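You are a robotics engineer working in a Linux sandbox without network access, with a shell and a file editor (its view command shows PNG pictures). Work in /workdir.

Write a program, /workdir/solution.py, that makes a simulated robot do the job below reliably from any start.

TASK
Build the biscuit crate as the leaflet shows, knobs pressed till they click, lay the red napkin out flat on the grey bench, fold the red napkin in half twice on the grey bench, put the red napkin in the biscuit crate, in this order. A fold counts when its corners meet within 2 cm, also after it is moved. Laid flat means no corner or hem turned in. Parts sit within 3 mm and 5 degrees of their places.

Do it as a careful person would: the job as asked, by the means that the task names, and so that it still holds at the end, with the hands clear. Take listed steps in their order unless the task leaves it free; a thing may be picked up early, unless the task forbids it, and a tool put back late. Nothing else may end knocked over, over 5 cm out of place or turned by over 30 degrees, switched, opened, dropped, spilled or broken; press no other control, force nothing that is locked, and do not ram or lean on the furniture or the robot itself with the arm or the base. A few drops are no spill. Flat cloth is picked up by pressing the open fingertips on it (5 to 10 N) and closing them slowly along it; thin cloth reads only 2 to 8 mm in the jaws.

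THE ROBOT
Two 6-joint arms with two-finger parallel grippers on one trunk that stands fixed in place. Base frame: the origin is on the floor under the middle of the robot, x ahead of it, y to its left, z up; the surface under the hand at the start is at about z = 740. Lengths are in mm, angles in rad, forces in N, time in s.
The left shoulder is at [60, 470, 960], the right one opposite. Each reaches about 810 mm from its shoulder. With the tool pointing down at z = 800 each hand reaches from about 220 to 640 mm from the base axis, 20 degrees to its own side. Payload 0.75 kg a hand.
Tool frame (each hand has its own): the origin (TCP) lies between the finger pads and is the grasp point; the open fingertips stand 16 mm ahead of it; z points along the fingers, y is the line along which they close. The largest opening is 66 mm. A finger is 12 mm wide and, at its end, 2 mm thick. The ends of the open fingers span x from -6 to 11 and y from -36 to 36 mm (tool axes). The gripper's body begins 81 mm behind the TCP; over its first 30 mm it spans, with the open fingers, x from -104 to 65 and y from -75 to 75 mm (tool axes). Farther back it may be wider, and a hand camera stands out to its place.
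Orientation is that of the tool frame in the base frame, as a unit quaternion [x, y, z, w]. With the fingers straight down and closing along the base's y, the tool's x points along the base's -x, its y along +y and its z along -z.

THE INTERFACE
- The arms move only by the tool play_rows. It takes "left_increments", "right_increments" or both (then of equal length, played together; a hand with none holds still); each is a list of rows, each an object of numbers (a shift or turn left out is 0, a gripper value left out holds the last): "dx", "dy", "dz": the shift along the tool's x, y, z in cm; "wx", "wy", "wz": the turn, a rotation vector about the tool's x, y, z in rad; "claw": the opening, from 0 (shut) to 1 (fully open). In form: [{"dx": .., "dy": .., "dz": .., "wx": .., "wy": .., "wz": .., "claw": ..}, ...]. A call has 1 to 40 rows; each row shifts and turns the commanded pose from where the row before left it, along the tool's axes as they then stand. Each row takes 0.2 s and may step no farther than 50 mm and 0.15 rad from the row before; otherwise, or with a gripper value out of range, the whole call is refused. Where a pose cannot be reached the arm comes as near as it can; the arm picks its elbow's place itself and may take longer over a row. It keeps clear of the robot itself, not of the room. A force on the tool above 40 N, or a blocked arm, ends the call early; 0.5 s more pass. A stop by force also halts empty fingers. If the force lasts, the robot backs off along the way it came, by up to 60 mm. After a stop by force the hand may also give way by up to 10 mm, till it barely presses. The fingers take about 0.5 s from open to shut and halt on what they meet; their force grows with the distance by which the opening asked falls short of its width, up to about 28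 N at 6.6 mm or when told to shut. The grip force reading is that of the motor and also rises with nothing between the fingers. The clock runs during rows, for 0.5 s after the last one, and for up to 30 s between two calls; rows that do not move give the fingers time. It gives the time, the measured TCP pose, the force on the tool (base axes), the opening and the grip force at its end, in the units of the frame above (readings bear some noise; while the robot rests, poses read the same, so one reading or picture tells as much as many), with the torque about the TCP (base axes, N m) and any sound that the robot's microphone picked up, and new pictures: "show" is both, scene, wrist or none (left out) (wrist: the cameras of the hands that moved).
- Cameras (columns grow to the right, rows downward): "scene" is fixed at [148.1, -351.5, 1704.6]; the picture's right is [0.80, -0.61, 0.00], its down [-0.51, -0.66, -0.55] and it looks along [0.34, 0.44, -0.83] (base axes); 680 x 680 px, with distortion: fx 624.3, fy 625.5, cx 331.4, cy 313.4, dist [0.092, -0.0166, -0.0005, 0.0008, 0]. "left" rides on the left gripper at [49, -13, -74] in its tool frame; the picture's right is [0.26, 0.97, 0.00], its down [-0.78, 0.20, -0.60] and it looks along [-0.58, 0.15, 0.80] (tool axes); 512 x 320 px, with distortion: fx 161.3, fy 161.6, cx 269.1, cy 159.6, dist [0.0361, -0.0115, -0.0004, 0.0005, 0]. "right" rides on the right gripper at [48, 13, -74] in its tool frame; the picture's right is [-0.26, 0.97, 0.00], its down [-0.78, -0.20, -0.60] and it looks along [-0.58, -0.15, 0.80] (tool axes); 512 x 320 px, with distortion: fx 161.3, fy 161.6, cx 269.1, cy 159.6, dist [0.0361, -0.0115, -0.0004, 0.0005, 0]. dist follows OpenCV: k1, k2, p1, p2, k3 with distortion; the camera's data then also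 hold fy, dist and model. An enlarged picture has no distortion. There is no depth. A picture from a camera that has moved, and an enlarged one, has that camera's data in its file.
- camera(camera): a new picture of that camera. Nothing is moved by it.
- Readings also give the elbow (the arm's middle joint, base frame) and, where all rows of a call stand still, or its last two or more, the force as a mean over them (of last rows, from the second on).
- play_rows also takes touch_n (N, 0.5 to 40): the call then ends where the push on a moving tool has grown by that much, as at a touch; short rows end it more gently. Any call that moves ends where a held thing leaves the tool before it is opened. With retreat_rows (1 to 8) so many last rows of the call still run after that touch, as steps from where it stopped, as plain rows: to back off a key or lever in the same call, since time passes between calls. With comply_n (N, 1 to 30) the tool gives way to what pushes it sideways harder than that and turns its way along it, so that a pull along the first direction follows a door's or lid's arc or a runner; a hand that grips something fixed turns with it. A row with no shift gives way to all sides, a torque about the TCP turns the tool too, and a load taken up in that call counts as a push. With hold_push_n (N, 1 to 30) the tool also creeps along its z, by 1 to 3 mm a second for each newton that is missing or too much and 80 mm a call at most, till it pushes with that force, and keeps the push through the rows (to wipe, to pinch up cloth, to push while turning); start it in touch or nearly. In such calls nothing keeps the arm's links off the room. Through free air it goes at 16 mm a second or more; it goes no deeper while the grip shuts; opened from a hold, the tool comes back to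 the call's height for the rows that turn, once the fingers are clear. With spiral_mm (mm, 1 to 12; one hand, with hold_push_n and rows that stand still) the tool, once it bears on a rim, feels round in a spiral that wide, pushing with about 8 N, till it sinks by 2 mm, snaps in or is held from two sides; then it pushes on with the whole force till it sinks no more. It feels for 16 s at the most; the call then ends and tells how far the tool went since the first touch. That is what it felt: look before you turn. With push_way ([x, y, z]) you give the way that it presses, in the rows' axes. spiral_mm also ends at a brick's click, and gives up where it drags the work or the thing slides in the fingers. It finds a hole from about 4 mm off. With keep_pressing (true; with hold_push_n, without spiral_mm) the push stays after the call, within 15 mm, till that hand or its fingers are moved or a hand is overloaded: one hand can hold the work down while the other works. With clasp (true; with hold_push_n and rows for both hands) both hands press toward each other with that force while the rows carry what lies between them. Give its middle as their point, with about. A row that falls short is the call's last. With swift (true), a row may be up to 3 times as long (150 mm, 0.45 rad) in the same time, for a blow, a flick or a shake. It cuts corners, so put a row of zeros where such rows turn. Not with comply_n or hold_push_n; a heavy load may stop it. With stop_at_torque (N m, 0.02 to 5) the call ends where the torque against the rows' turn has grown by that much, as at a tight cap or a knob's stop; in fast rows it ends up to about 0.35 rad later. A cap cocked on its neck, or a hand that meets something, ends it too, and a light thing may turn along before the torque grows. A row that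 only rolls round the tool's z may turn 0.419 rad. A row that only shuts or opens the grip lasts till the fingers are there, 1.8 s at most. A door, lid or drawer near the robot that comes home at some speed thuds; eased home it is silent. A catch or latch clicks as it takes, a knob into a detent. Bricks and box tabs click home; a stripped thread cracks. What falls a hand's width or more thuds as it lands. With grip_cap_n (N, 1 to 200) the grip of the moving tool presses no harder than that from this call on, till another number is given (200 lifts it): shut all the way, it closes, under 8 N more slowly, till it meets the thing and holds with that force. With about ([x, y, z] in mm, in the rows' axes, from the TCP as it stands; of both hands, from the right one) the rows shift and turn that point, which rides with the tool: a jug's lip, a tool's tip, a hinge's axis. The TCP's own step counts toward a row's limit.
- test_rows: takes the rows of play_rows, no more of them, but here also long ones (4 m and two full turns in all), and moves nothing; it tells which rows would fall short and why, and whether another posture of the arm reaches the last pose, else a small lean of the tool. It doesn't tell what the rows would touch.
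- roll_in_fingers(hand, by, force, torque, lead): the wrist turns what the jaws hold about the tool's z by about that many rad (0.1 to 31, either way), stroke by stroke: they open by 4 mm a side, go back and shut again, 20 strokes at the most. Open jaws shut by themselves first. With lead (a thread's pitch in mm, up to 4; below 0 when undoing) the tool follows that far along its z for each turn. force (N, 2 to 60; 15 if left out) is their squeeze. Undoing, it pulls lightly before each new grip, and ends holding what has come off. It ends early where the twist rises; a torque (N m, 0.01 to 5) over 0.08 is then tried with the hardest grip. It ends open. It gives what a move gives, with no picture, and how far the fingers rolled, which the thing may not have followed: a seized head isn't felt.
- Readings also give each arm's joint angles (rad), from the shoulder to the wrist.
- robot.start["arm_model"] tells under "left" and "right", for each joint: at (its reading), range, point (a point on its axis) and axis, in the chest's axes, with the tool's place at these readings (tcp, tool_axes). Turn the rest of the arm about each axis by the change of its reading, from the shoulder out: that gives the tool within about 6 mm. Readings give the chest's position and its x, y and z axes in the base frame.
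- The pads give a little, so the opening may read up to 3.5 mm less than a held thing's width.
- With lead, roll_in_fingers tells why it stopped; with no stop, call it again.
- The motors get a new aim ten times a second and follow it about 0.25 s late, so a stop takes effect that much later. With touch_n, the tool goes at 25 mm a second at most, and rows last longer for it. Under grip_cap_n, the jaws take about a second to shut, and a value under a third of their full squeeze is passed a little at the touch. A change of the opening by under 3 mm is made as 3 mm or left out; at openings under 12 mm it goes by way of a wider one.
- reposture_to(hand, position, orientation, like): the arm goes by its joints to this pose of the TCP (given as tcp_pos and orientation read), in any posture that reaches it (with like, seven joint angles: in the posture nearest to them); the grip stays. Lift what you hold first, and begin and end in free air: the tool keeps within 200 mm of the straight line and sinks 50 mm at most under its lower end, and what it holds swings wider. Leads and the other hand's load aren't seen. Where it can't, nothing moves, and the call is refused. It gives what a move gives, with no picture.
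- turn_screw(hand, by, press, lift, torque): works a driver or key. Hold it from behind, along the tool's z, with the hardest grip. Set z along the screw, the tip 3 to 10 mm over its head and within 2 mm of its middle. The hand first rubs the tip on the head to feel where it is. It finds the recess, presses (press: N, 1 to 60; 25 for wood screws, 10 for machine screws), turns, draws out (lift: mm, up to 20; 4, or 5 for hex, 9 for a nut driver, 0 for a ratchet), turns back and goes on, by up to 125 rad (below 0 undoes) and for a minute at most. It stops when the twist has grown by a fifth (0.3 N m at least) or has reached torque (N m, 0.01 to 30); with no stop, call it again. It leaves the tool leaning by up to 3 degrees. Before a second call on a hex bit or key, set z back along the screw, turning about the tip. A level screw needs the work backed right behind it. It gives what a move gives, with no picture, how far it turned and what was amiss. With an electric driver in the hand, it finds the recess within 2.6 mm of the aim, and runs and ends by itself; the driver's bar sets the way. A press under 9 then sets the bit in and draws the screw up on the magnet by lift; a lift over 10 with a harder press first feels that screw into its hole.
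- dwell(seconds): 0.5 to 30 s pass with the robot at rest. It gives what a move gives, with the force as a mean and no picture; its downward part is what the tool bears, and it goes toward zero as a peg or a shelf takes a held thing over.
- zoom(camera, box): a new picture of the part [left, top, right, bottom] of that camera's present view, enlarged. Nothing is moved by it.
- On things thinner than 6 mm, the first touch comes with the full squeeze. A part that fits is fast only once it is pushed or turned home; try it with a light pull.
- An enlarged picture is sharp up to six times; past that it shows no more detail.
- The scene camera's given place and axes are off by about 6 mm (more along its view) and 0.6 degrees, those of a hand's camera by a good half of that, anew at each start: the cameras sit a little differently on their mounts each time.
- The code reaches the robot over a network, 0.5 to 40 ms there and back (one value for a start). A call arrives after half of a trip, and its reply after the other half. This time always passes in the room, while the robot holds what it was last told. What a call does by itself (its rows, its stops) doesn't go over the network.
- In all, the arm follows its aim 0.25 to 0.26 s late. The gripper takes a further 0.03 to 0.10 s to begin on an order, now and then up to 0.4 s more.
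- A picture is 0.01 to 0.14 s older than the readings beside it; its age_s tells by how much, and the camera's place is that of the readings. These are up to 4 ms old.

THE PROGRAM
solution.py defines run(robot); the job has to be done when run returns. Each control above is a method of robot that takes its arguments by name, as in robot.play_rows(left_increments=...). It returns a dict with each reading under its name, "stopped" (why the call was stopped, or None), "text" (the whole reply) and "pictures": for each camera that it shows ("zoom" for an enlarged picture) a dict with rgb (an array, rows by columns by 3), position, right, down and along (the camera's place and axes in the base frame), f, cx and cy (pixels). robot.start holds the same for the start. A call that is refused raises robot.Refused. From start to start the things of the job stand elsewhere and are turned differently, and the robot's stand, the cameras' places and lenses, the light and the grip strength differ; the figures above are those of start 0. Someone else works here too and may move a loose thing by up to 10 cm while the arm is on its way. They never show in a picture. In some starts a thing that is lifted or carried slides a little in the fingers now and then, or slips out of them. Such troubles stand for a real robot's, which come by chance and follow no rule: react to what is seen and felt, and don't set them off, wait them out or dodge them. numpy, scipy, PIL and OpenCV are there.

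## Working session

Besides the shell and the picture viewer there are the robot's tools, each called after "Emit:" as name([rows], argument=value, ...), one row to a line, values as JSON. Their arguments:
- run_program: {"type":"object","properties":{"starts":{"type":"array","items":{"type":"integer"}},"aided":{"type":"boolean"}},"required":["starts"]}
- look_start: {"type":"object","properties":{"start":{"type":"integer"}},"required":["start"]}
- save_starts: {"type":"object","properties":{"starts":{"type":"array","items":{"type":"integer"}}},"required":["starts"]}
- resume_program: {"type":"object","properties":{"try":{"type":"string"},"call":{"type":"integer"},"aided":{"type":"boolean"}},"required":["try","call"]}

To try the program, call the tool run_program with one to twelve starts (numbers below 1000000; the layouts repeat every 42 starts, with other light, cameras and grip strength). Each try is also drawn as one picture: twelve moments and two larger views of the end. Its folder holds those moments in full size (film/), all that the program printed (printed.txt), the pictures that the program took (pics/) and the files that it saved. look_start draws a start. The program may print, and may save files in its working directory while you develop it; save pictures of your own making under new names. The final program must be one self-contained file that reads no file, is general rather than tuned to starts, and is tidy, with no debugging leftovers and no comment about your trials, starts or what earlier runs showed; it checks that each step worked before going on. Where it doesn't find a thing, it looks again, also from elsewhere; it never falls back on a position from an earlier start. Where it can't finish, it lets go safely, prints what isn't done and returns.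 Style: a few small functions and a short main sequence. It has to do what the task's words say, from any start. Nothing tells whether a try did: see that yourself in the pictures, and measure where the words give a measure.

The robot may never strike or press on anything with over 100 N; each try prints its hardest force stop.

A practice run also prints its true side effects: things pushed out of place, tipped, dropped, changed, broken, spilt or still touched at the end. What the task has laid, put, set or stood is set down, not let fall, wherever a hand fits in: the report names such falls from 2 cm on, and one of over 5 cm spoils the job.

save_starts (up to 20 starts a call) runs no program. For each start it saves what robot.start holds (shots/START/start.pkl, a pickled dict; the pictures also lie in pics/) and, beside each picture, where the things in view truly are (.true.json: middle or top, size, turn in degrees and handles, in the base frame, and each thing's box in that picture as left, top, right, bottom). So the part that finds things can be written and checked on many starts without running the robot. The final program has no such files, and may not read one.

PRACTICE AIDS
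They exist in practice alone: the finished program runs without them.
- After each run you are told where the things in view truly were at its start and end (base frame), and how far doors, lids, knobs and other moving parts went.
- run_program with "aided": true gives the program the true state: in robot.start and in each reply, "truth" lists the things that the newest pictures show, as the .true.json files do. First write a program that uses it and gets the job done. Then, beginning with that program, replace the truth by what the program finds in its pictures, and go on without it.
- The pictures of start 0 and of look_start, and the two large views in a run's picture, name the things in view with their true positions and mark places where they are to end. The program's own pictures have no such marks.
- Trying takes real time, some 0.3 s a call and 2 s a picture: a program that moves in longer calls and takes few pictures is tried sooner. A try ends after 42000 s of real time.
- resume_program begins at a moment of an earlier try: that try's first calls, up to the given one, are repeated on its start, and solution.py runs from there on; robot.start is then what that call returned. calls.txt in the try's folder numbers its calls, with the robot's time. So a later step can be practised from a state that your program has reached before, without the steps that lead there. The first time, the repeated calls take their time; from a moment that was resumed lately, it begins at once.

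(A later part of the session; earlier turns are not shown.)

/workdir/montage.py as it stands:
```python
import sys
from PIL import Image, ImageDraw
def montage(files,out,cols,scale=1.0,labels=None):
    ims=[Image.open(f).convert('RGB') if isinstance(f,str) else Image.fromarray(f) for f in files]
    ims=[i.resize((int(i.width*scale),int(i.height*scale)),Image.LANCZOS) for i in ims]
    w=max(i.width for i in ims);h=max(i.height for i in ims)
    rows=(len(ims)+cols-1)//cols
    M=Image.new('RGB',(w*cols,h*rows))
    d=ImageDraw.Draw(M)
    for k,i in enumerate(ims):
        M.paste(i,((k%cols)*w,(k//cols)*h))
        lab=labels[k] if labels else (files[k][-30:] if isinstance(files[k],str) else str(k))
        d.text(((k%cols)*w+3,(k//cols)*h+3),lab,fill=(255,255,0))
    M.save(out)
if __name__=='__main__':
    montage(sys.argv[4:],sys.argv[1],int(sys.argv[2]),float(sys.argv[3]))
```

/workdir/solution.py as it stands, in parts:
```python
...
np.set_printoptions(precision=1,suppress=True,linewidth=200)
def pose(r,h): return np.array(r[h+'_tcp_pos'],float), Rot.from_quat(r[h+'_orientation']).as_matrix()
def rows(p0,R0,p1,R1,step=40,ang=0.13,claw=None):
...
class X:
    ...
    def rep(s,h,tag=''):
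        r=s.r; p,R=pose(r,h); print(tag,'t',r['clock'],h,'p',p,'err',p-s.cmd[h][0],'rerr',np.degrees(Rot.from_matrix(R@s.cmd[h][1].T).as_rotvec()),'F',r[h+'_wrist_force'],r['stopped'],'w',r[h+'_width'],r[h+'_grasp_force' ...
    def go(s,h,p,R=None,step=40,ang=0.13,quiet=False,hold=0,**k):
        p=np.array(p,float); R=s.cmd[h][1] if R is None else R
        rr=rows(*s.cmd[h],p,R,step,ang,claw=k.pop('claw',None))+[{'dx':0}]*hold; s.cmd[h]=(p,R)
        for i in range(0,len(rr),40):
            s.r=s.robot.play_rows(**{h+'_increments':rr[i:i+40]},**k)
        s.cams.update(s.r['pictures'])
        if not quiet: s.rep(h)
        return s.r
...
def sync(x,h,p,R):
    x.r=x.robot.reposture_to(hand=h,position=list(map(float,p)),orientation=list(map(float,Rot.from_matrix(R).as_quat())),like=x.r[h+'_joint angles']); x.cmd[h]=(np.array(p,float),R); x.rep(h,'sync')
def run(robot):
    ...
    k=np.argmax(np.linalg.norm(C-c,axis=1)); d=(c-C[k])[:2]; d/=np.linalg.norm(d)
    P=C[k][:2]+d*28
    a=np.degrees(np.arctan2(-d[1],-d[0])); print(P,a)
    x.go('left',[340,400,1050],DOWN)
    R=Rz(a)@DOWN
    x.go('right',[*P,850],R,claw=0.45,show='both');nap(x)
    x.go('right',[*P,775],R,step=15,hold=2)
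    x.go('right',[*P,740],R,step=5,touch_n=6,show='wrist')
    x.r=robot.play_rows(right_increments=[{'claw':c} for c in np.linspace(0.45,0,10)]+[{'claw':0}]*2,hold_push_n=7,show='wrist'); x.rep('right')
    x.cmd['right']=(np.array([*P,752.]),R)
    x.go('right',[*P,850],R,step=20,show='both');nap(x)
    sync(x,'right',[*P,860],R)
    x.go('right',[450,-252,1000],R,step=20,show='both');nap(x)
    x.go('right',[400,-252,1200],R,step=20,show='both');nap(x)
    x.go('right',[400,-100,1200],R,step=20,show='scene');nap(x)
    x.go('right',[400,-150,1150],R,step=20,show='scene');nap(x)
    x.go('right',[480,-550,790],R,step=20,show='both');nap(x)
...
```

View /workdir/tmp/m1.png

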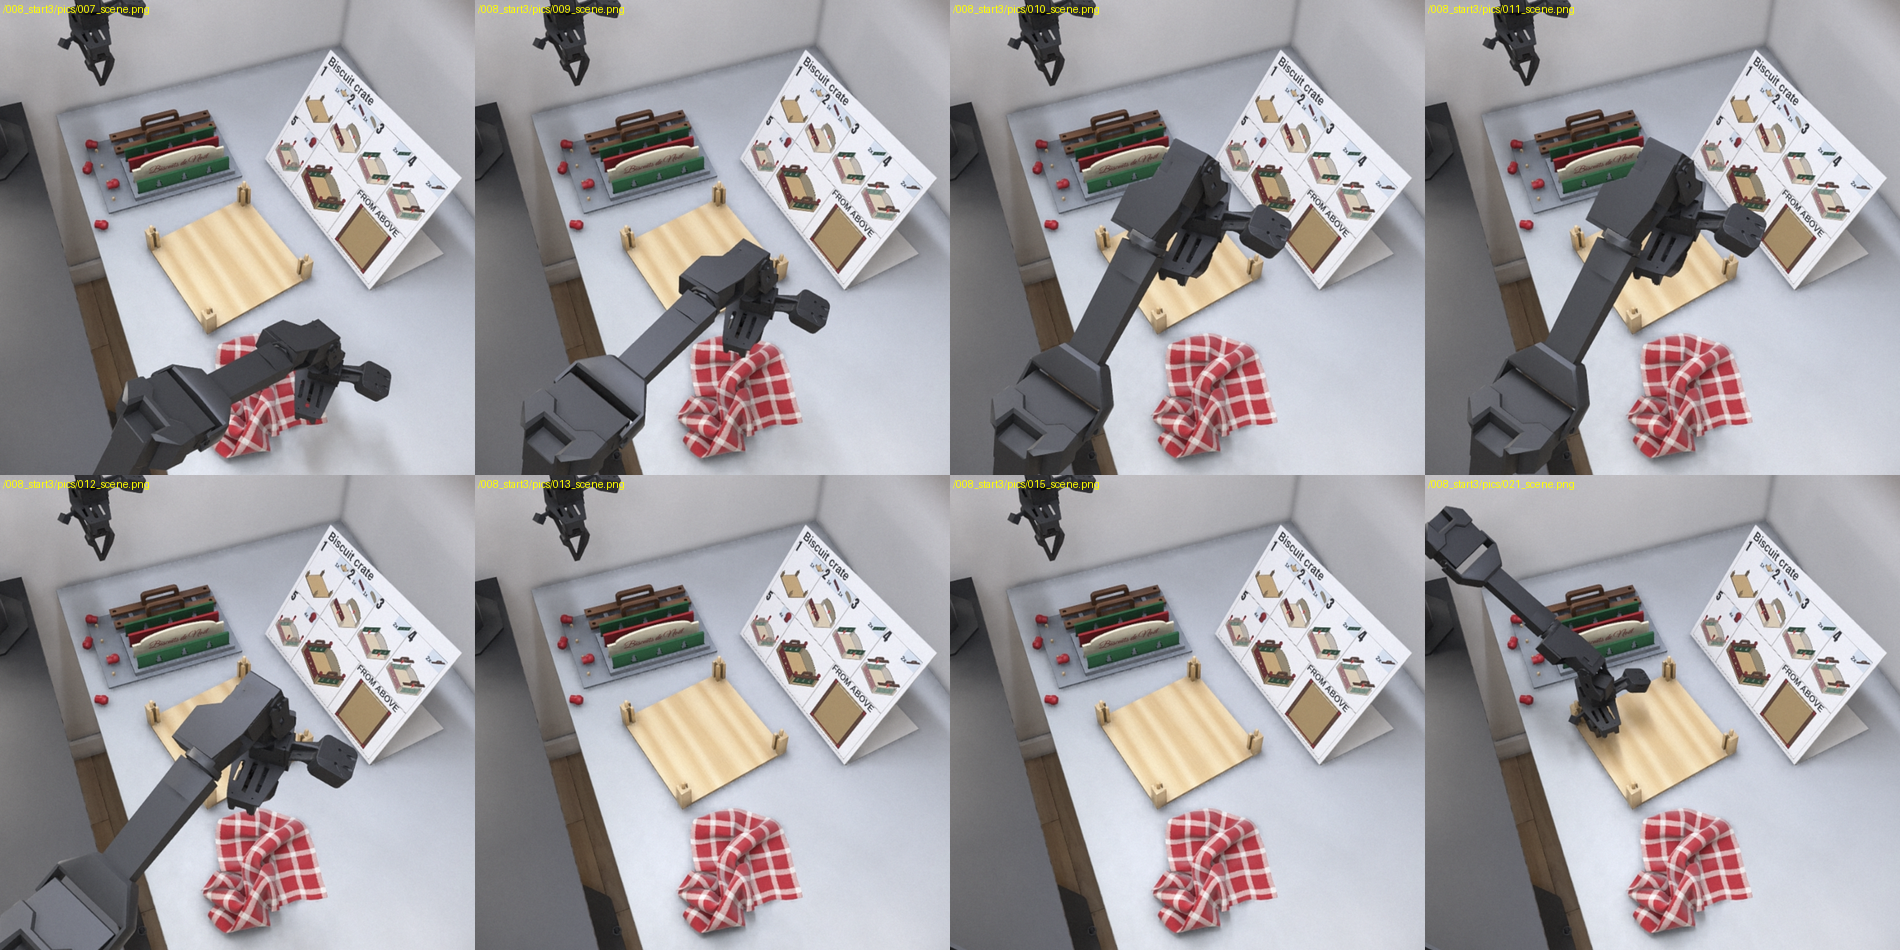

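View /workdir/tmp/m2.png

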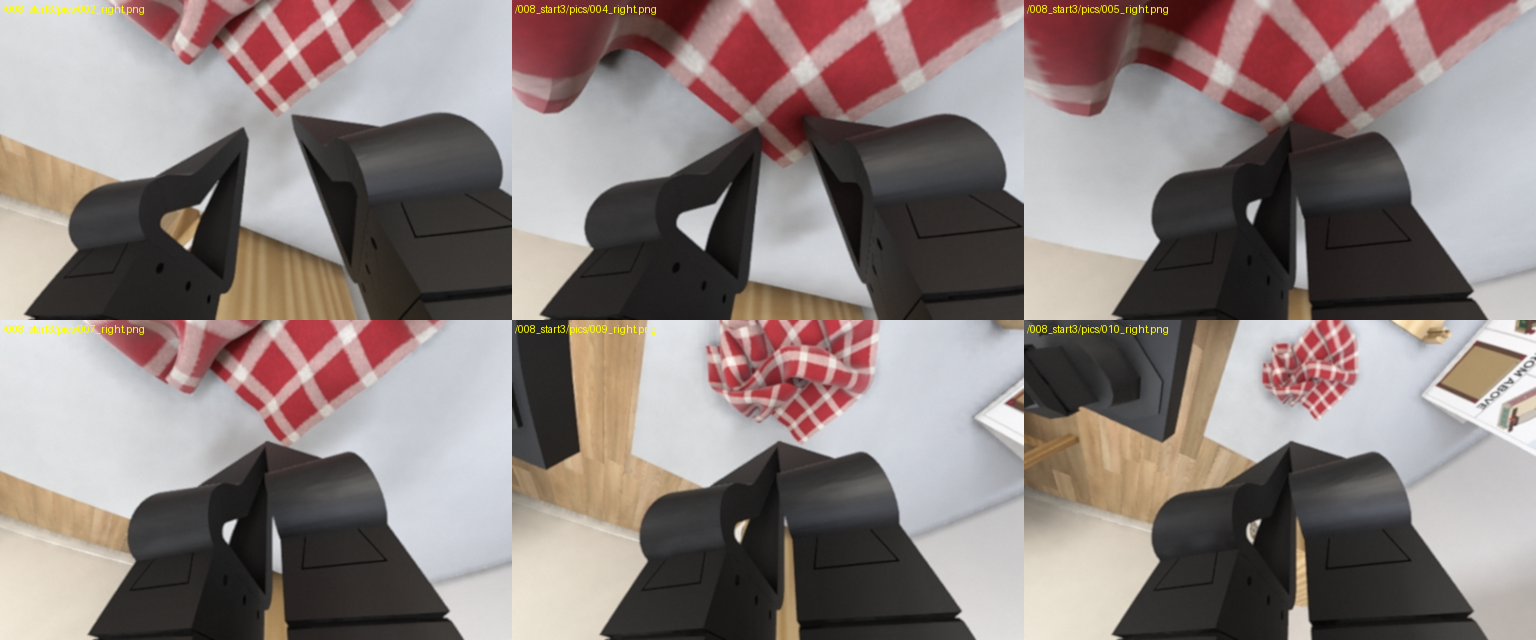

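```bash
cd /workdir; cat > lib/a_geom.py <<'E'
import cv2
import numpy as np
from scipy import ndimage
from scipy.spatial import ConvexHull
from scipy.spatial.transform import Rotation

BENCH = 740.0          # height of the bench top
TIP = 16.0             # the fingertips stand this far ahead of the TCP
OPENING = 66.0
X, Y, Z = np.eye(3)


class Failed(Exception):
    """A step did not work."""


# ---------------------------------------------------------------- geometry

def unit(v):
    v = np.asarray(v, float)
    return v / (np.linalg.norm(v, axis=-1, keepdims=True) + 1e-12)


def turn(axis, degrees):
    return Rotation.from_rotvec(unit(axis) * np.radians(degrees)).as_matrix()


def frame(p=(0, 0, 0), R=None):
    T = np.eye(4)
    T[:3, 3] = p
    if R is not None:
        T[:3, :3] = R
    return T


def inv(T):
    return frame(-T[:3, :3].T @ T[:3, 3], T[:3, :3].T)


def apply(T, points):
    return np.asarray(points, float) @ T[:3, :3].T + T[:3, 3]


def shifted(T, by):
    return frame(T[:3, 3] + by, T[:3, :3])


def nudged(T, step):
    """T shifted by step[:3] and turned about its own origin by step[3:], both in base axes."""
    return frame(T[:3, 3] + step[:3], Rotation.from_rotvec(step[3:]).as_matrix() @ T[:3, :3])


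def gap(A, B):
    """The step with which nudged() takes A to B."""
    return np.r_[B[:3, 3] - A[:3, 3], Rotation.from_matrix(B[:3, :3] @ A[:3, :3].T).as_rotvec()]


def heading(v):
    return float(np.degrees(np.arctan2(v[1], v[0])))


def wrap(degrees, period=360.0):
    return (degrees + period / 2) % period - period / 2


def level(degrees):
    return turn(Z, degrees)[:, 0]


def pointing_down(yaw=0.0, lean=0.0, toward=0.0):
    """Tool axes with the fingers down, turned by yaw, then leaning so that they point toward a heading."""
    return turn(np.cross(level(toward), Z), lean) @ turn(Z, yaw) @ np.diag([-1.0, 1.0, -1.0])
E
cat > lib/b_arm.py <<'E'


# ---------------------------------------------------------------- arms

UPPER, FOREARM, HAND, ELBOW_OFFSET = 305.85, 300.0, 199.8, 0.196
FLANGE = np.array([[0.0, 0, 1], [0, 1, 0], [-1, 0, 0]])
LIMITS = np.array([[-2.9, 2.9], [-1.7, 1.19], [0.42, 2.95], [-2.95, 2.95], [-1.7, 2.1], [-2.98, 2.98]])


class Arm:
    """One arm: its kinematics, its last readings and the pose that it was last told (aim)."""

    def __init__(self, robot, side):
        self.robot, self.side = robot, side
        self.signs = np.array([-1, 1, 1, -1, 1, -1]) if side == "left" else np.ones(6)
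        self.shoulder = np.add(robot.start["chest position"], robot.start["arm_model"][side]["point"][1])
        self.read(robot.start)
        self.aim, self.aim_known = self.pose, False

    def read(self, reply):
        get = lambda name: np.array(reply[f"{self.side}_{name}"], float)
        self.pose = frame(get("tcp_pos"), Rotation.from_quat(get("orientation")).as_matrix())
        self.joints = np.delete(get("joint angles"), 2) * self.signs
        self.width, self.force = float(get("width")), get("wrist_force")
        self.stopped, self.text = reply["stopped"], reply["text"]

    def links(self, q):
        """Elbow, wrist, tool pose and joint axes at these joint angles."""
        waist = Rotation.from_euler("z", q[0]).as_matrix()
        fore = waist @ Rotation.from_euler("YX", [q[1] + q[2] - np.pi / 2, q[3]]).as_matrix()
        R = fore @ Rotation.from_euler("YX", q[4:]).as_matrix() @ FLANGE
        elbow = self.shoulder + UPPER * waist @ [np.sin(q[1] + ELBOW_OFFSET), 0, np.cos(q[1] + ELBOW_OFFSET)]
        wrist = elbow + FOREARM * fore[:, 0]
        axes = np.array([Z, waist[:, 1], waist[:, 1], fore[:, 0], fore[:, 1], R[:, 2]])
        return elbow, wrist, frame(wrist + HAND * R[:, 2], R), axes

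    def forward(self, q):
        return self.links(q)[2]

    def inverse(self, T, near=None):
        """Joint angles for a tool pose, the wrist as near as can be to `near`; None beyond the arm's length."""
        near = np.array([0, 0, 0, 0, 1.0, 0]) if near is None else near
        w = T[:3, 3] - HAND * T[:3, 2] - self.shoulder
        span = np.linalg.norm(w)
        bend = (span ** 2 - UPPER ** 2 - FOREARM ** 2) / (2 * UPPER * FOREARM)
        if abs(bend) > 1:
            return None
        bend = np.arccos(bend)
        q = [np.arctan2(w[1], w[0]),
             np.arccos(w[2] / span) - np.arctan2(FOREARM * np.sin(bend), UPPER + FOREARM * np.cos(bend)) - ELBOW_OFFSET,
             bend + ELBOW_OFFSET]
        rest = Rotation.from_euler("ZY", [q[0], q[1] + q[2] - np.pi / 2]).as_matrix().T @ T[:3, :3] @ FLANGE.T
        a, b, c = (np.arctan2(rest[1, 0], -rest[2, 0]), np.arccos(np.clip(rest[0, 0], -1, 1)),
                   np.arctan2(rest[0, 1], rest[0, 2]))
        wrists = [near[3:] + wrap(np.array(v) - near[3:], 2 * np.pi) for v in ((a, b, c), (a + np.pi, -b, c + np.pi))]
        return np.r_[q, min(wrists, key=lambda v: np.abs(v - near[3:]) @ [1, 1, 0.3])]

    def posture(self, T, near=None):
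        """As inverse(), but None also where a joint would leave its range."""
        q = self.inverse(T, near)
        return q if q is not None and np.all(q > LIMITS[:, 0]) and np.all(q < LIMITS[:, 1]) else None

    def line(self, *stops, step=40.0, start=None):
        """Poses along straight lines from the aim through the stops."""
        path = [self.aim if start is None else start]
        for T in stops:
            A, d = path[-1], gap(path[-1], T)
            n = int(np.ceil(max(np.linalg.norm(d[:3]) / step, np.linalg.norm(d[3:]) / min(0.13, step / 120), 0.5)))
            path += [nudged(A, d * (i + 1) / n) for i in range(n)]
        return path[1:]

    def can_follow(self, path, q=None):
        q = self.joints if q is None else q
        for T in path:
            after = self.posture(T, q)
            if after is None or np.abs(after - q).max() > 0.9:
                return False
            q = after
        return True

    def rows(self, path, widths=None):
        rows = []
        for i, (A, B) in enumerate(zip([self.aim] + path, path)):
            D = inv(A) @ B
            values = np.r_[D[:3, 3] / 10, Rotation.from_matrix(D[:3, :3]).as_rotvec()]
            rows.append(dict(zip(("dx", "dy", "dz", "wx", "wy", "wz"), map(float, values))))
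            if widths is not None:
                rows[-1]["claw"] = float(np.broadcast_to(widths, len(path))[i] / OPENING)
        return rows

    def play(self, path, widths=None, **options):
        """Plays the poses as rows. True if they ran to their end."""
        if not self.can_follow(path):
            raise Failed(f"the {self.side} arm cannot reach {path[-1][:3, 3].round()}")
        for i in range(0, len(path), 40):
            part = path[i:i + 40]
            part_widths = None if widths is None else np.broadcast_to(widths, len(path))[i:i + 40]
            reply = self.robot.play_rows(**{self.side + "_increments": self.rows(part, part_widths)}, **options)
            self.took(reply, part)
            if self.stopped:
                return False
        if "hold_push_n" in options or "comply_n" in options:
            self.aim, self.aim_known = self.pose, False
        return True

    def took(self, reply, path):
        """Notes a reply. After a stop the aim lies on the path, as far along as the tool got."""
        self.read(reply)
        if self.stopped:
            fine = self.line(*path, step=1.0)
            self.aim = min([self.aim] + fine, key=lambda T: np.linalg.norm(T[:3, 3] - self.pose[:3, 3]))
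            self.aim_known = False
        else:
            self.aim = path[-1]

    def move(self, *stops, step=40.0, rest=0, width=None, **options):
        path = self.line(*stops, step=step)
        return self.play(path + [path[-1]] * rest, width, **options)

    def reposture(self, T, q=None):
        """Goes to T by the joints, in free air. This also makes the aim exactly known."""
        q = self.posture(T) if q is None else q
        if q is None:
            raise Failed(f"the {self.side} arm cannot reach {T[:3, 3].round()}")
        self.read(self.robot.reposture_to(
            hand=self.side, position=T[:3, 3].tolist(), orientation=Rotation.from_matrix(T[:3, :3]).as_quat().tolist(),
            like=np.insert(q * self.signs, 2, 0).tolist()))
        self.aim, self.aim_known = T, True

    def grip(self, width, rows=3, **options):
        self.play([self.aim] * rows, width, **options)
E
cat > lib/dev.py <<'E'


import time, pickle, os
np.set_printoptions(precision=1, suppress=True, linewidth=200)
T0 = time.time()
LOG = open('log.txt', 'w')
def log(*a):
    print('%4.0f' % (time.time() - T0), *a, file=LOG); LOG.flush()
def rep(a, tag=''):
    g = gap(a.aim, a.pose)
    log(tag, a.side[0], 'p', a.pose[:3, 3], 'err', g[:3], np.degrees(g[3:]), 'F', a.force, 'w', a.width, (a.stopped or '')[:60], [l for l in a.text.split('\n') if 'sound' in l or 'hear' in l] or '')
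def truth(robot, name, cam='scene'):
    return [t for t in robot.camera(camera=cam).get('truth', []) if t['name'] == name]
E
cat > mk.sh <<'E'
#!/bin/bash
# usage: mk.sh exp-file
cd /workdir; cat lib/[a-z]_*.py lib/dev.py "$@" > solution.py; python3 -c "import ast;ast.parse(open('solution.py').read())"
E
chmod +x mk.sh
cat > exp/e3.py <<'E'
def nap(robot):
    t=truth(robot,'red napkin')[0]; log('   nap',t['own_corners'],t['lies_open'],t['top_z']); return t
def run(robot):
    L,R=Arm(robot,'left'),Arm(robot,'right')
    for a in (L,R): log(gap(a.forward(a.joints),a.pose), (a.inverse(a.pose)-a.joints)*1000)
    t=nap(robot); C=np.array(t['own_corners']); c=np.array(t['centre'])
    k=np.argmax(np.linalg.norm(C-c,axis=1)); d=unit((c-C[k])[:2])
    L.reposture(frame([340,400,1000],pointing_down()))
    for dist,w,f in ((42,50,7),(50,66,7),(60,66,10),(80,66,10)):
        P=C[k][:2]+d*dist; Rt=pointing_down(heading(-d))
        R.move(frame([*P,850],Rt),width=w); R.reposture(R.aim)
        R.move(frame([*P,780],Rt),step=15,rest=1)
        R.move(frame([*P,735],Rt),step=5,touch_n=6,show='wrist'); rep(R,'touch')
        R.play([R.aim]*14,np.r_[w,w,np.linspace(w,0,10),0,0],hold_push_n=f,show='wrist'); rep(R,'pinch')
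        R.move(frame([*P,850],Rt),step=20,show='wrist'); rep(R,'lift'); t=nap(robot)
        if R.width>0.5: break
    R.reposture(R.aim)
    R.move(frame([400,-300,1000],Rt),step=20); rep(R); nap(robot)
    R.move(frame([360,-300,1180],Rt),step=20,rest=5); rep(R); nap(robot)
    R.move(frame([360,-150,1100],Rt),step=20,rest=5); rep(R); nap(robot)
    R.move(frame([480,-530,790],Rt),step=20); rep(R); nap(robot)
    R.move(frame([480,-530,770],Rt),step=20); R.grip(66)
    R.move(frame([250,-500,1000],Rt),show='wrist'); nap(robot)
    b=truth(robot,'crate base')[0]; B=frame([*b['centre'][:2],740],turn(Z,b['yaw']+90))
    D=pointing_down(b['yaw']+90)
    L.move(frame(apply(B,[-165,115,160]),D),width=0)
    L.move(frame(apply(B,[-160,115,50]),D),rest=2); rep(L)
    for x in (-140,-130,-120,-110,-100):
        L.move(frame(apply(B,[x,115,50]),D),step=5,touch_n=20); rep(L,'push')
    L.move(frame(apply(B,[-160,115,50]),D),frame(apply(B,[-160,115,160]),D)); log(truth(robot,'crate base'))
E
./mk.sh exp/e3.py
```

```text
(no output)
```

Emit:
run_program(starts=[3], aided=true)

```text
start 3: the program ran to its end; ended at 43 s after 32 calls; force stops 0; side effects: none; picture: runs/009_start3/film.png
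truly, at the start (base frame, mm): crate base middle [493.0, 64.0, 779.0], turned -78.0 degrees; green fir side middle [475.0, 405.0, 773.0], turned 0.0 degrees; red star side middle [475.0, 370.0, 773.0], turned 0.0 degrees; cream arched side middle [475.0, 335.0, 784.0], turned 0.0 degrees; green fir side middle [475.0, 300.0, 773.0], turned 0.0 degrees; handle rail middle [475.0, 486.0, 781.0], turned 0.0 degrees; handle rail middle [475.0, 443.0, 781.0], turned 0.0 degrees; red corner knob middle [303.0, 489.0, 759.0], turned -78.0 degrees; red corner knob middle [277.0, 421.0, 752.0], turned 149.0 degrees; red corner knob middle [320.0, 347.0, 759.0], turned -102.0 degrees; red corner knob middle [268.0, 248.0, 750.0], turned -119.0 degrees; red napkin middle [428.0, -245.0, 756.0], its own corners [[388.0, -284.0, 741.0], [329.0, -239.0, 754.0], [415.0, -145.0, 741.0], [532.0, -329.0, 741.0]], 35% lying open; grey bench top [645.0, 30.0, 740.0], turned 90.0 degrees; biscuit crate top [493.0, 64.0, 749.0], turned -78.0 degrees; crate parts board middle [450.0, 390.0, 750.0], turned -90.0 degrees
truly, at the end (base frame, mm): crate base middle [513.0, 64.0, 779.0], turned -82.0 degrees; green fir side middle [475.0, 405.0, 773.0], turned 0.0 degrees; red star side middle [475.0, 370.0, 773.0], turned 0.0 degrees; cream arched side middle [475.0, 335.0, 784.0], turned 0.0 degrees; green fir side middle [475.0, 300.0, 773.0], turned 0.0 degrees; handle rail middle [475.0, 486.0, 781.0], turned 0.0 degrees; handle rail middle [475.0, 443.0, 781.0], turned 0.0 degrees; red corner knob middle [303.0, 489.0, 759.0], turned -78.0 degrees; red corner knob middle [277.0, 421.0, 752.0], turned 149.0 degrees; red corner knob middle [320.0, 347.0, 759.0], turned -102.0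 degrees; red corner knob middle [268.0, 248.0, 750.0], turned -119.0 degrees; red napkin middle [430.0, -357.0, 755.0], its own corners [[402.0, -293.0, 741.0], [380.0, -257.0, 741.0], [508.0, -374.0, 741.0], [505.0, -555.0, 741.0]], 36% lying open; grey bench top [645.0, 30.0, 740.0], turned 90.0 degrees; biscuit crate top [513.0, 64.0, 749.0], turned -82.0 degrees; crate parts board middle [450.0, 390.0, 750.0], turned -90.0 degrees
```

```bash
cd /workdir; d=$(ls -d runs/* | tail -1); cut -c1-200 $d/log.txt;  python3 montage.py tmp/m1.png 4 0.6 $(ls $d/pics/*scene.png | tail -n 8);  python3 montage.py tmp/m2.png 3 0.9 $(ls $d/pics/*right.png | tail -n +2 | head -6)
```

```text
   0 [ 0.   0.2  0.8 -0.  -0.   0. ] [ 0.4 -2.6  0.9 -0.1 -1.3 -1.5]
   0 [-0.   0.5  0.8  0.  -0.  -0. ] [ 0.4 -1.4 -0.3  0.7 -1.8  1.4]
   1    nap [[388.0, -284.0, 741.0], [329.0, -239.0, 754.0], [415.0, -145.0, 741.0], [532.0, -329.0, 741.0]] 0.35 805.0
   7 touch r p [ 499.3 -301.5  758.4] err [-0.   1.1  0.4] [ 0.1 -0.   0. ] F [4. 2. 2.] w 49.6 stopped in row 6 (right hand): the force on the tool changed 
  16 pinch r p [ 503.2 -300.4  758.6] err [0. 0. 0.] [0. 0. 0.] F [-2.8 -1.   9.9] w 7.6  
  19 lift r p [ 491.7 -305.5  825.6] err [ -7.6  -2.9 -24.4] [-1.   2.8 -0.1] F [-1.8 -0.5 -5.2] w 1.6  
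  19    nap [[388.0, -284.0, 741.0], [329.0, -238.0, 753.0], [435.0, -115.0, 741.0], [508.0, -339.0, 813.0]] 0.32 822.0
  25  r p [ 402.8 -299.9  986.1] err [  2.8   0.1 -13.9] [-0.9  1.6 -0.1] F [ 9.   3.1 -1. ] w 1.6  
  25    nap [[387.0, -289.0, 741.0], [326.0, -239.0, 756.0], [515.0, -221.0, 741.0], [401.0, -335.0, 976.0]] 0.21 985.0
  30  r p [ 361.4 -299.7 1174.6] err [ 1.4  0.3 -5.4] [-0.3  0.7 -0.1] F [-7.8 -4.7 -9.4] w 1.6  
  31    nap [[351.0, -311.0, 882.0], [328.0, -228.0, 746.0], [335.0, -342.0, 878.0], [354.0, -332.0, 1164.0]] 0.15 1173.0
  36  r p [ 359.6 -151.1 1094.4] err [-0.4 -1.1 -5.6] [-0.9  0.8 -0.1] F [ -8.  -10.1  -6.6] w 1.6  
  37    nap [[358.0, -145.0, 803.0], [332.0, -193.0, 741.0], [349.0, -176.0, 795.0], [351.0, -181.0, 1083.0]] 0.14 1092.0
  48  r p [ 473.3 -528.1  787.3] err [-6.7  1.9 -2.7] [ 0.2  1.2 -0.1] F [-8.3  2.3  2.4] w 1.6  
  48    nap [[401.0, -287.0, 741.0], [378.0, -253.0, 741.0], [507.0, -370.0, 741.0], [471.0, -560.0, 771.0]] 0.35 797.0
  56    nap [[402.0, -293.0, 741.0], [380.0, -257.0, 741.0], [508.0, -374.0, 741.0], [505.0, -555.0, 741.0]] 0.36 793.0
  58  l p [308.9 143.6 785.1] err [-3.7  0.4 -4.9] [ 0.4  1.  -0.1] F [ 1.1 -1.7  4.3] w 0.0  
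  59 push l p [326.6 150.8 781.4] err [-5.5  3.4 -8.6] [ 0.7  1.2 -0.1] F [-6.8  6.   2.5] w 0.0  
  59 push l p [332.5 152.1 781.7] err [-9.4  2.6 -8.3] [ 0.8  1.2 -0.2] F [-10.5   8.1   4.9] w 0.0  
  60 push l p [340.7 151.2 782.4] err [-11.   -0.3  -7.6] [ 0.5  1.4 -0.4] F [-12.4   6.3   5.7] w 0.0  
  61 push l p [350.6 152.3 782.5] err [-10.9  -1.3  -7.5] [ 0.4  1.4 -0.4] F [-9.8  4.1  4.5] w 0.0  
  62 push l p [359.9 153.7 782.1] err [-11.4  -2.   -7.9] [ 0.4  1.4 -0.4] F [-11.7   5.2   5. ] w 0.0  
  63 [{'name': 'crate base', 'centre': [513.0, 64.0, 779.0], 'size': [252.0, 252.0, 78.0], 'yaw': -82.0, 'tilt': 0, 'foot_top_z': [740.0, 818.0]}]
```

View /workdir/tmp/m1.png

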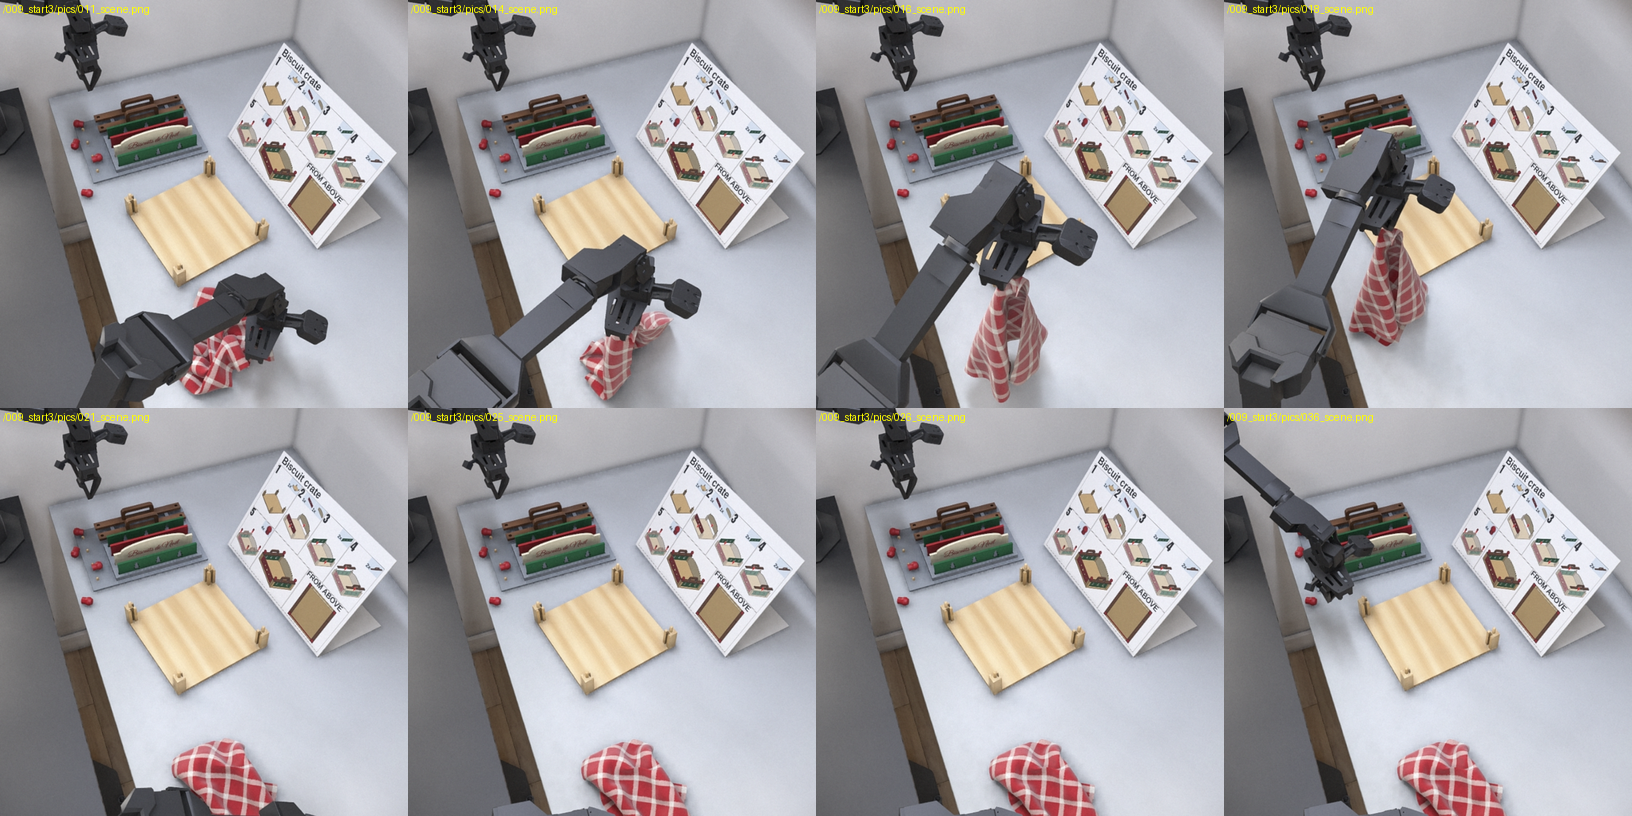

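View /workdir/tmp/m2.png

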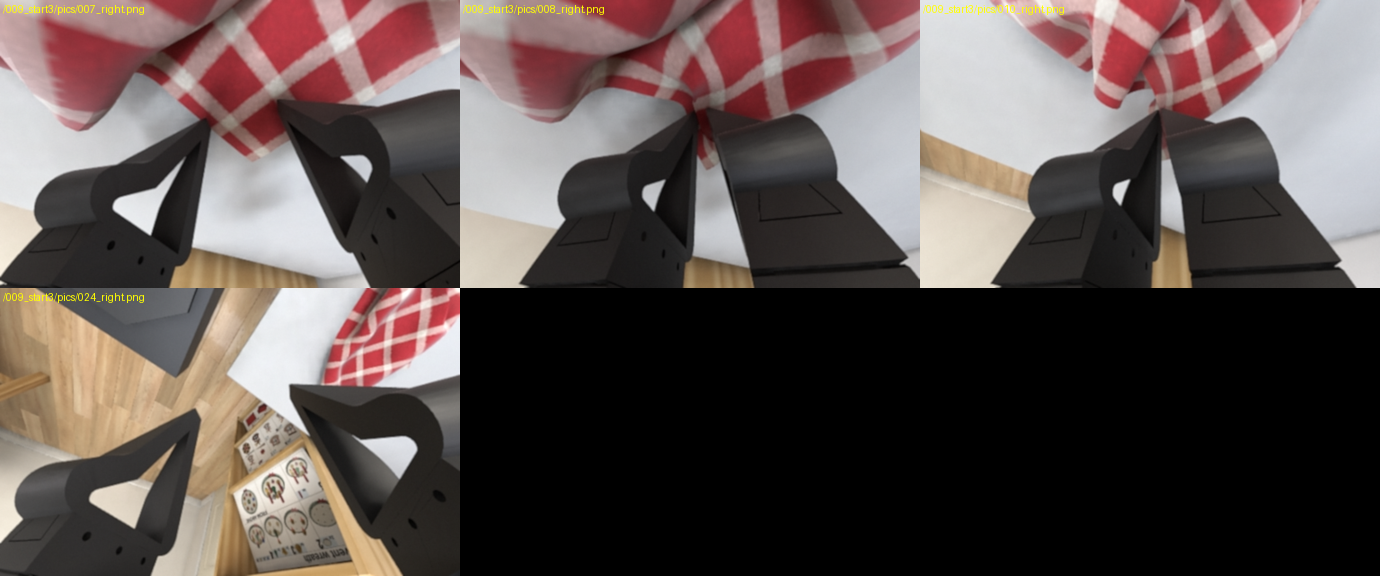

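```bash
cd /workdir; cat > lib/c_eye.py <<'E'


# ---------------------------------------------------------------- cameras

class Picture:
    """A picture without distortion. `eye` is the pose of its camera: x to the right, y down, z along the view."""

    def __init__(self, camera, data):
        self.camera, self.rgb = camera, np.asarray(data["rgb"])
        self.f, self.centre = float(data["f"]), np.array([data["cx"], data["cy"]], float)
        axes = np.column_stack([data["right"], data["down"], data["along"]])
        self.eye = frame(data["position"], Rotation.from_matrix(axes).as_matrix())
        self.size = np.array(self.rgb.shape[1::-1])

    def project(self, points, eye=None):
        local = apply(inv(self.eye if eye is None else eye), points)
        return self.centre + self.f * local[..., :2] / np.maximum(local[..., 2:], 1.0)

    def rays(self, pixels, eye=None):
        flat = (np.asarray(pixels, float) - self.centre) / self.f
        return unit(np.concatenate([flat, np.ones_like(flat[..., :1])], -1)) @ (self.eye if eye is None else eye)[:3, :3].T


class Camera:
    """One of the three cameras; takes enlarged pictures of given places."""

    def __init__(self, robot, name):
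        data = robot.start["pictures"][name]
        self.robot, self.name = robot, name
        self.f, self.centre, self.dist = data["f"], np.array([data["cx"], data["cy"]]), data.get("dist", [0, 0])
        self.size = np.array(np.shape(data["rgb"])[1::-1])
        self.first = Picture(name, data)

    def shoot(self, box=None):
        box = (0, 0, *self.size) if box is None else box
        reply = self.robot.zoom(camera=self.name, box=[int(v) for v in box])
        return Picture(self.name, reply["pictures"]["zoom"])

    def box_round(self, points, eye, margin=0.15):
        """The box of the camera's view, of the view's own shape, that holds the points."""
        local = apply(inv(eye), points)
        flat = local[:, :2] / np.maximum(local[:, 2:], 1.0)
        r2 = np.minimum((flat ** 2).sum(1, keepdims=True), 4)
        pixels = np.clip(self.centre + self.f * flat * (1 + self.dist[0] * r2 + self.dist[1] * r2 ** 2), 0, self.size)
        share = np.clip((np.ptp(pixels, axis=0) / self.size).max() * (1 + 2 * margin), 1 / 6.5, 1)
        half = share * self.size / 2
        middle = np.clip((pixels.min(0) + pixels.max(0)) / 2, half, self.size - half)
        return np.r_[middle - half, middle + half].round()
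E
cat >> lib/dev.py <<'E'
def eye_of(arm, cam, T=None):
    return (arm.pose if T is None else T) @ cam.mount
def look_pose(arm, cam, target, dist, az, el, roll=0, pixel=(0.0,-0.45)):
    """camera at dist from target, from azimuth az/elevation el; target at the given normalised pixel"""
    d = -(np.cos(np.radians(el))*level(az)+np.sin(np.radians(el))*Z)
    r = unit(np.cross(d, Z)); E = np.column_stack([r, np.cross(d, r), d]) @ turn(Z, roll)
    v = unit([pixel[0], pixel[1], 1.0]); E = E @ Rotation.align_vectors([Z],[v])[0].as_matrix()
    return frame(np.array(target)-d*dist, E) @ inv(cam.mount)
E
cat > exp/e4.py <<'E'
def run(robot):
    L,R=Arm(robot,'left'),Arm(robot,'right')
    S,CL,CR=[Camera(robot,n) for n in ('scene','left','right')]
    CL.mount=inv(L.pose)@CL.first.eye; CR.mount=inv(R.pose)@CR.first.eye
    np.set_printoptions(precision=3); log(CL.mount,CR.mount); np.set_printoptions(precision=1)
    R.reposture(frame([250,-450,1000],pointing_down())); L.reposture(frame([250,560,1000],pointing_down()))
    b=truth(robot,'crate base')[0]; B=frame([*b['centre'][:2],740],turn(Z,b['yaw']+90))
    b=truth(robot,'crate parts board')[0]; P=frame([*b['centre'][:2],740],turn(Z,b['yaw']+90))
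    data=[]
    def shot(cam,pts,arm=None,tag=''):
        eye=cam.first.eye if arm is None else eye_of(arm,cam)
        p=cam.shoot(None if pts is None else cam.box_round(pts,eye))
        data.append(dict(tag=tag,cam=cam.name,rgb=p.rgb,f=p.f,centre=p.centre,eye=p.eye,pose=None if arm is None else arm.pose,joints=None if arm is None else arm.joints))
    cube=np.array([[x,y,z] for x in (-1,1) for y in (-1,1) for z in (-1,1)],float)
    shot(S,None)
    shot(S,apply(B,cube*[126,126,40]+[0,0,40]),tag='crate')
    for x in (-115,115):
        for y in (-115,115): shot(S,apply(B,cube*30+[x,y,40]),tag='post')
    shot(S,apply(P,cube*[160,112,40]+[0,0,40]),tag='board')
    for x in (-120,-10,100):
        for y in (-55,55): shot(S,apply(P,cube*20+[x,y,40]),tag='boardtile')
    for arm,cam,F,views in ((R,CR,B,[(300,-110,50),(260,-130,60),(260,-90,40),(330,-140,45)]),(L,CL,B,[(300,110,55),(260,140,60)]),(L,CL,P,[(260,180,60),(220,150,75),(260,-150,50),(230,-100,50)])):
        for dist,az,el in views:
            c=F[:3,3]+[0,0,30]
            best=None
            for roll in (180,0):
                T=look_pose(arm,cam,c,dist,az,el,roll)
                if arm.posture(T) is not None: best=T;break
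            log(arm.side,dist,az,el,roll,None if best is None else np.degrees(arm.posture(best)))
            if best is None: continue
            arm.reposture(best); arm.grip(66,2); rep(arm)
            shot(cam,None,arm,'full'); shot(cam,apply(F,cube*[126,126,40]+[0,0,40]),arm,'obj')
            for x in (-100,100):
                for y in (-80,80): shot(cam,apply(F,cube*30+[x,y,40]),arm,'tile')
        arm.reposture(frame([250,-450 if arm is R else 560,1000],pointing_down()))
    pickle.dump(dict(data=data,B=B,P=P),open('data.pkl','wb'))
E
./mk.sh exp/e4.py
```

```text
(no output)
```

Emit:
run_program(starts=[29], aided=true)

```text
start 29: the program ran to its end; ended at 37 s after 100 calls; force stops 0; side effects: none; picture: runs/010_start29/film.png
truly, at the start (base frame, mm): crate base middle [446.0, 82.0, 779.0], turned -92.0 degrees; green fir side middle [475.0, 405.0, 773.0], turned 0.0 degrees; red star side middle [475.0, 370.0, 773.0], turned 0.0 degrees; cream arched side middle [475.0, 335.0, 784.0], turned 0.0 degrees; green fir side middle [475.0, 300.0, 773.0], turned 0.0 degrees; handle rail middle [475.0, 486.0, 781.0], turned 0.0 degrees; handle rail middle [475.0, 443.0, 781.0], turned 0.0 degrees; red corner knob middle [310.0, 470.0, 762.0], turned -90.0 degrees; red corner knob middle [418.0, 258.0, 751.0], turned -155.0 degrees; red corner knob middle [324.0, 391.0, 759.0], turned 116.0 degrees; red corner knob middle [310.0, 310.0, 762.0], turned -90.0 degrees; red napkin middle [433.0, -210.0, 756.0], its own corners [[394.0, -251.0, 741.0], [335.0, -190.0, 742.0], [381.0, -106.0, 741.0], [548.0, -275.0, 741.0]], 33% lying open; grey bench top [645.0, 30.0, 740.0], turned 90.0 degrees; biscuit crate top [446.0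, 82.0, 749.0], turned -92.0 degrees; crate parts board middle [450.0, 390.0, 750.0], turned -90.0 degrees
truly, at the end (base frame, mm): crate base middle [446.0, 82.0, 779.0], turned -92.0 degrees; green fir side middle [475.0, 405.0, 773.0], turned 0.0 degrees; red star side middle [475.0, 370.0, 773.0], turned 0.0 degrees; cream arched side middle [475.0, 335.0, 784.0], turned 0.0 degrees; green fir side middle [475.0, 300.0, 773.0], turned 0.0 degrees; handle rail middle [475.0, 486.0, 781.0], turned 0.0 degrees; handle rail middle [475.0, 443.0, 781.0], turned 0.0 degrees; red corner knob middle [310.0, 470.0, 762.0], turned -90.0 degrees; red corner knob middle [418.0, 258.0, 751.0], turned -155.0 degrees; red corner knob middle [324.0, 391.0, 759.0], turned 116.0 degrees; red corner knob middle [310.0, 310.0, 762.0], turned -90.0 degrees; red napkin middle [433.0, -210.0, 756.0], its own corners [[394.0, -251.0, 741.0], [335.0, -190.0, 742.0], [381.0, -106.0, 741.0], [548.0, -275.0, 741.0]], 33% lying open; grey bench top [645.0, 30.0, 740.0], turned 90.0 degrees; biscuit crate top [446.0, 82.0, 749.0], turned -92.0 degrees; crate parts board middle [450.0, 390.0, 750.0], turned -90.0 degrees
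```

```bash
cd /workdir; d=$(ls -d runs/* | tail -1); cut -c1-200 $d/log.txt; python3 - <<E
import pickle
from montage import montage
D=pickle.load(open('$d/data.pkl','rb'))['data']
idx=[i for i,x in enumerate(D) if x['tag']=='full']
print([(i,D[i]['rgb'].shape,round(D[i]['f'])) for i in (0,1,2,13,14,15)])
montage([D[i]['rgb'] for i in idx],'tmp/m1.png',3,0.9,[str(i) for i in idx])
E
```

```text
   0 [[  0.255  -0.776  -0.577  48.414]
 [  0.967   0.205   0.152 -12.909]
 [ -0.     -0.597   0.803 -73.316]
 [  0.      0.      0.      1.   ]] [[ -0.257  -0.775  -0.578  48.685]
 [  0.966  -0.205  -0.154  12.868]
 [  0.001  -0.598   0.801 -73.045]
 [  0.      0.      0.      1.   ]]
  10 right 300 -110 50 180 [ 48.6  25.9  77.2  12.4  51.7 -41.8]
  12  r p [404.7 -29.8 949.8] err [-2.1 -4.3 -8.5] [-1.1  0.7 -0.3] F [-6.9 -8.6  0.3] w 66.0  
  13 right 260 -130 60 180 [56.1 44.9 44.9 -1.9 72.8 -8.5]
  14  r p [407.2  33.2 931.7] err [-0.1 -2.9 -8.9] [-0.8  0.7  0.3] F [-10.2 -16.3  -1.8] w 66.0  
  16 right 260 -90 40 180 [ 39.3  34.2  76.5  37.9  50.2 -85.5]
  17  r p [442.  -34.6 881.5] err [ -3.9  -1.8 -28.3] [-2.   2.2  0.1] F [12.2  9.8 -3.1] w 66.0  
  19 right 330 -140 45 180 [ 64.   16.7  91.3 -18.6  43.3  19.5]
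  21  r p [330.4 -17.4 945.9] err [  0.6  -2.  -22.9] [-2.5  1.1 -0.4] F [ 4.7  9.  -2. ] w 66.0  
  24 left 300 110 55 180 [-34.5  10.   98.1 -16.   54.3  57.7]
  26  l p [409.6 177.3 960.6] err [-3.1  3.5 -6.7] [1.  1.  0.3] F [-7.3  5.2 -0.4] w 66.0  
  27 left 260 140 60 180 [-46.6  16.9  92.3   2.5  53.3   7. ]
  29  l p [397.8 124.2 933.8] err [-2.3  3.5 -6.6] [ 0.6  1.  -0.1] F [-5.9  7.4  0.1] w 66.0  
  32 left 260 180 60 180 [-16.5  -8.8 125.5   6.8  46.6  -5.7]
  33  l p [385.6 392.3 936.1] err [-4.3  2.2 -4.3] [ 0.3  1.1 -0. ] F [-7.4  3.  -0.8] w 66.0  
  35 left 220 150 75 180 [-11.   11.2 104.8  -1.   61.5  34.2]
  36  l p [443.8 392.  907.8] err [-3.2  0.1 -3.7] [-0.1  0.6  0.1] F [-7.9  1.3  0.1] w 66.0  
  38 left 260 -150 50 180 [-36.2  -4.8 126.8  33.1  51.  -71. ]
  40  l p [371.9 347.6 917.9] err [-1.2  1.9 -9.5] [0.8 1.7 0.2] F [ 6.9 -5.2 -0.1] w 66.0  
  42 left 230 -100 50 180 [ -33.5   21.7   95.1   25.9   76.4 -107.9]
  43  l p [435.  322.3 900. ] err [-2.8  0.7 -4.4] [ 0.4  0.9 -0.3] F [-8.4  5.8  0.3] w 66.0  
[(0, (680, 680, 3), 891), (1, (680, 680, 3), 2074), (2, (680, 680, 3), 5738), (13, (320, 512, 3), 153), (14, (320, 512, 3), 247), (15, (320, 512, 3), 563)]
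```

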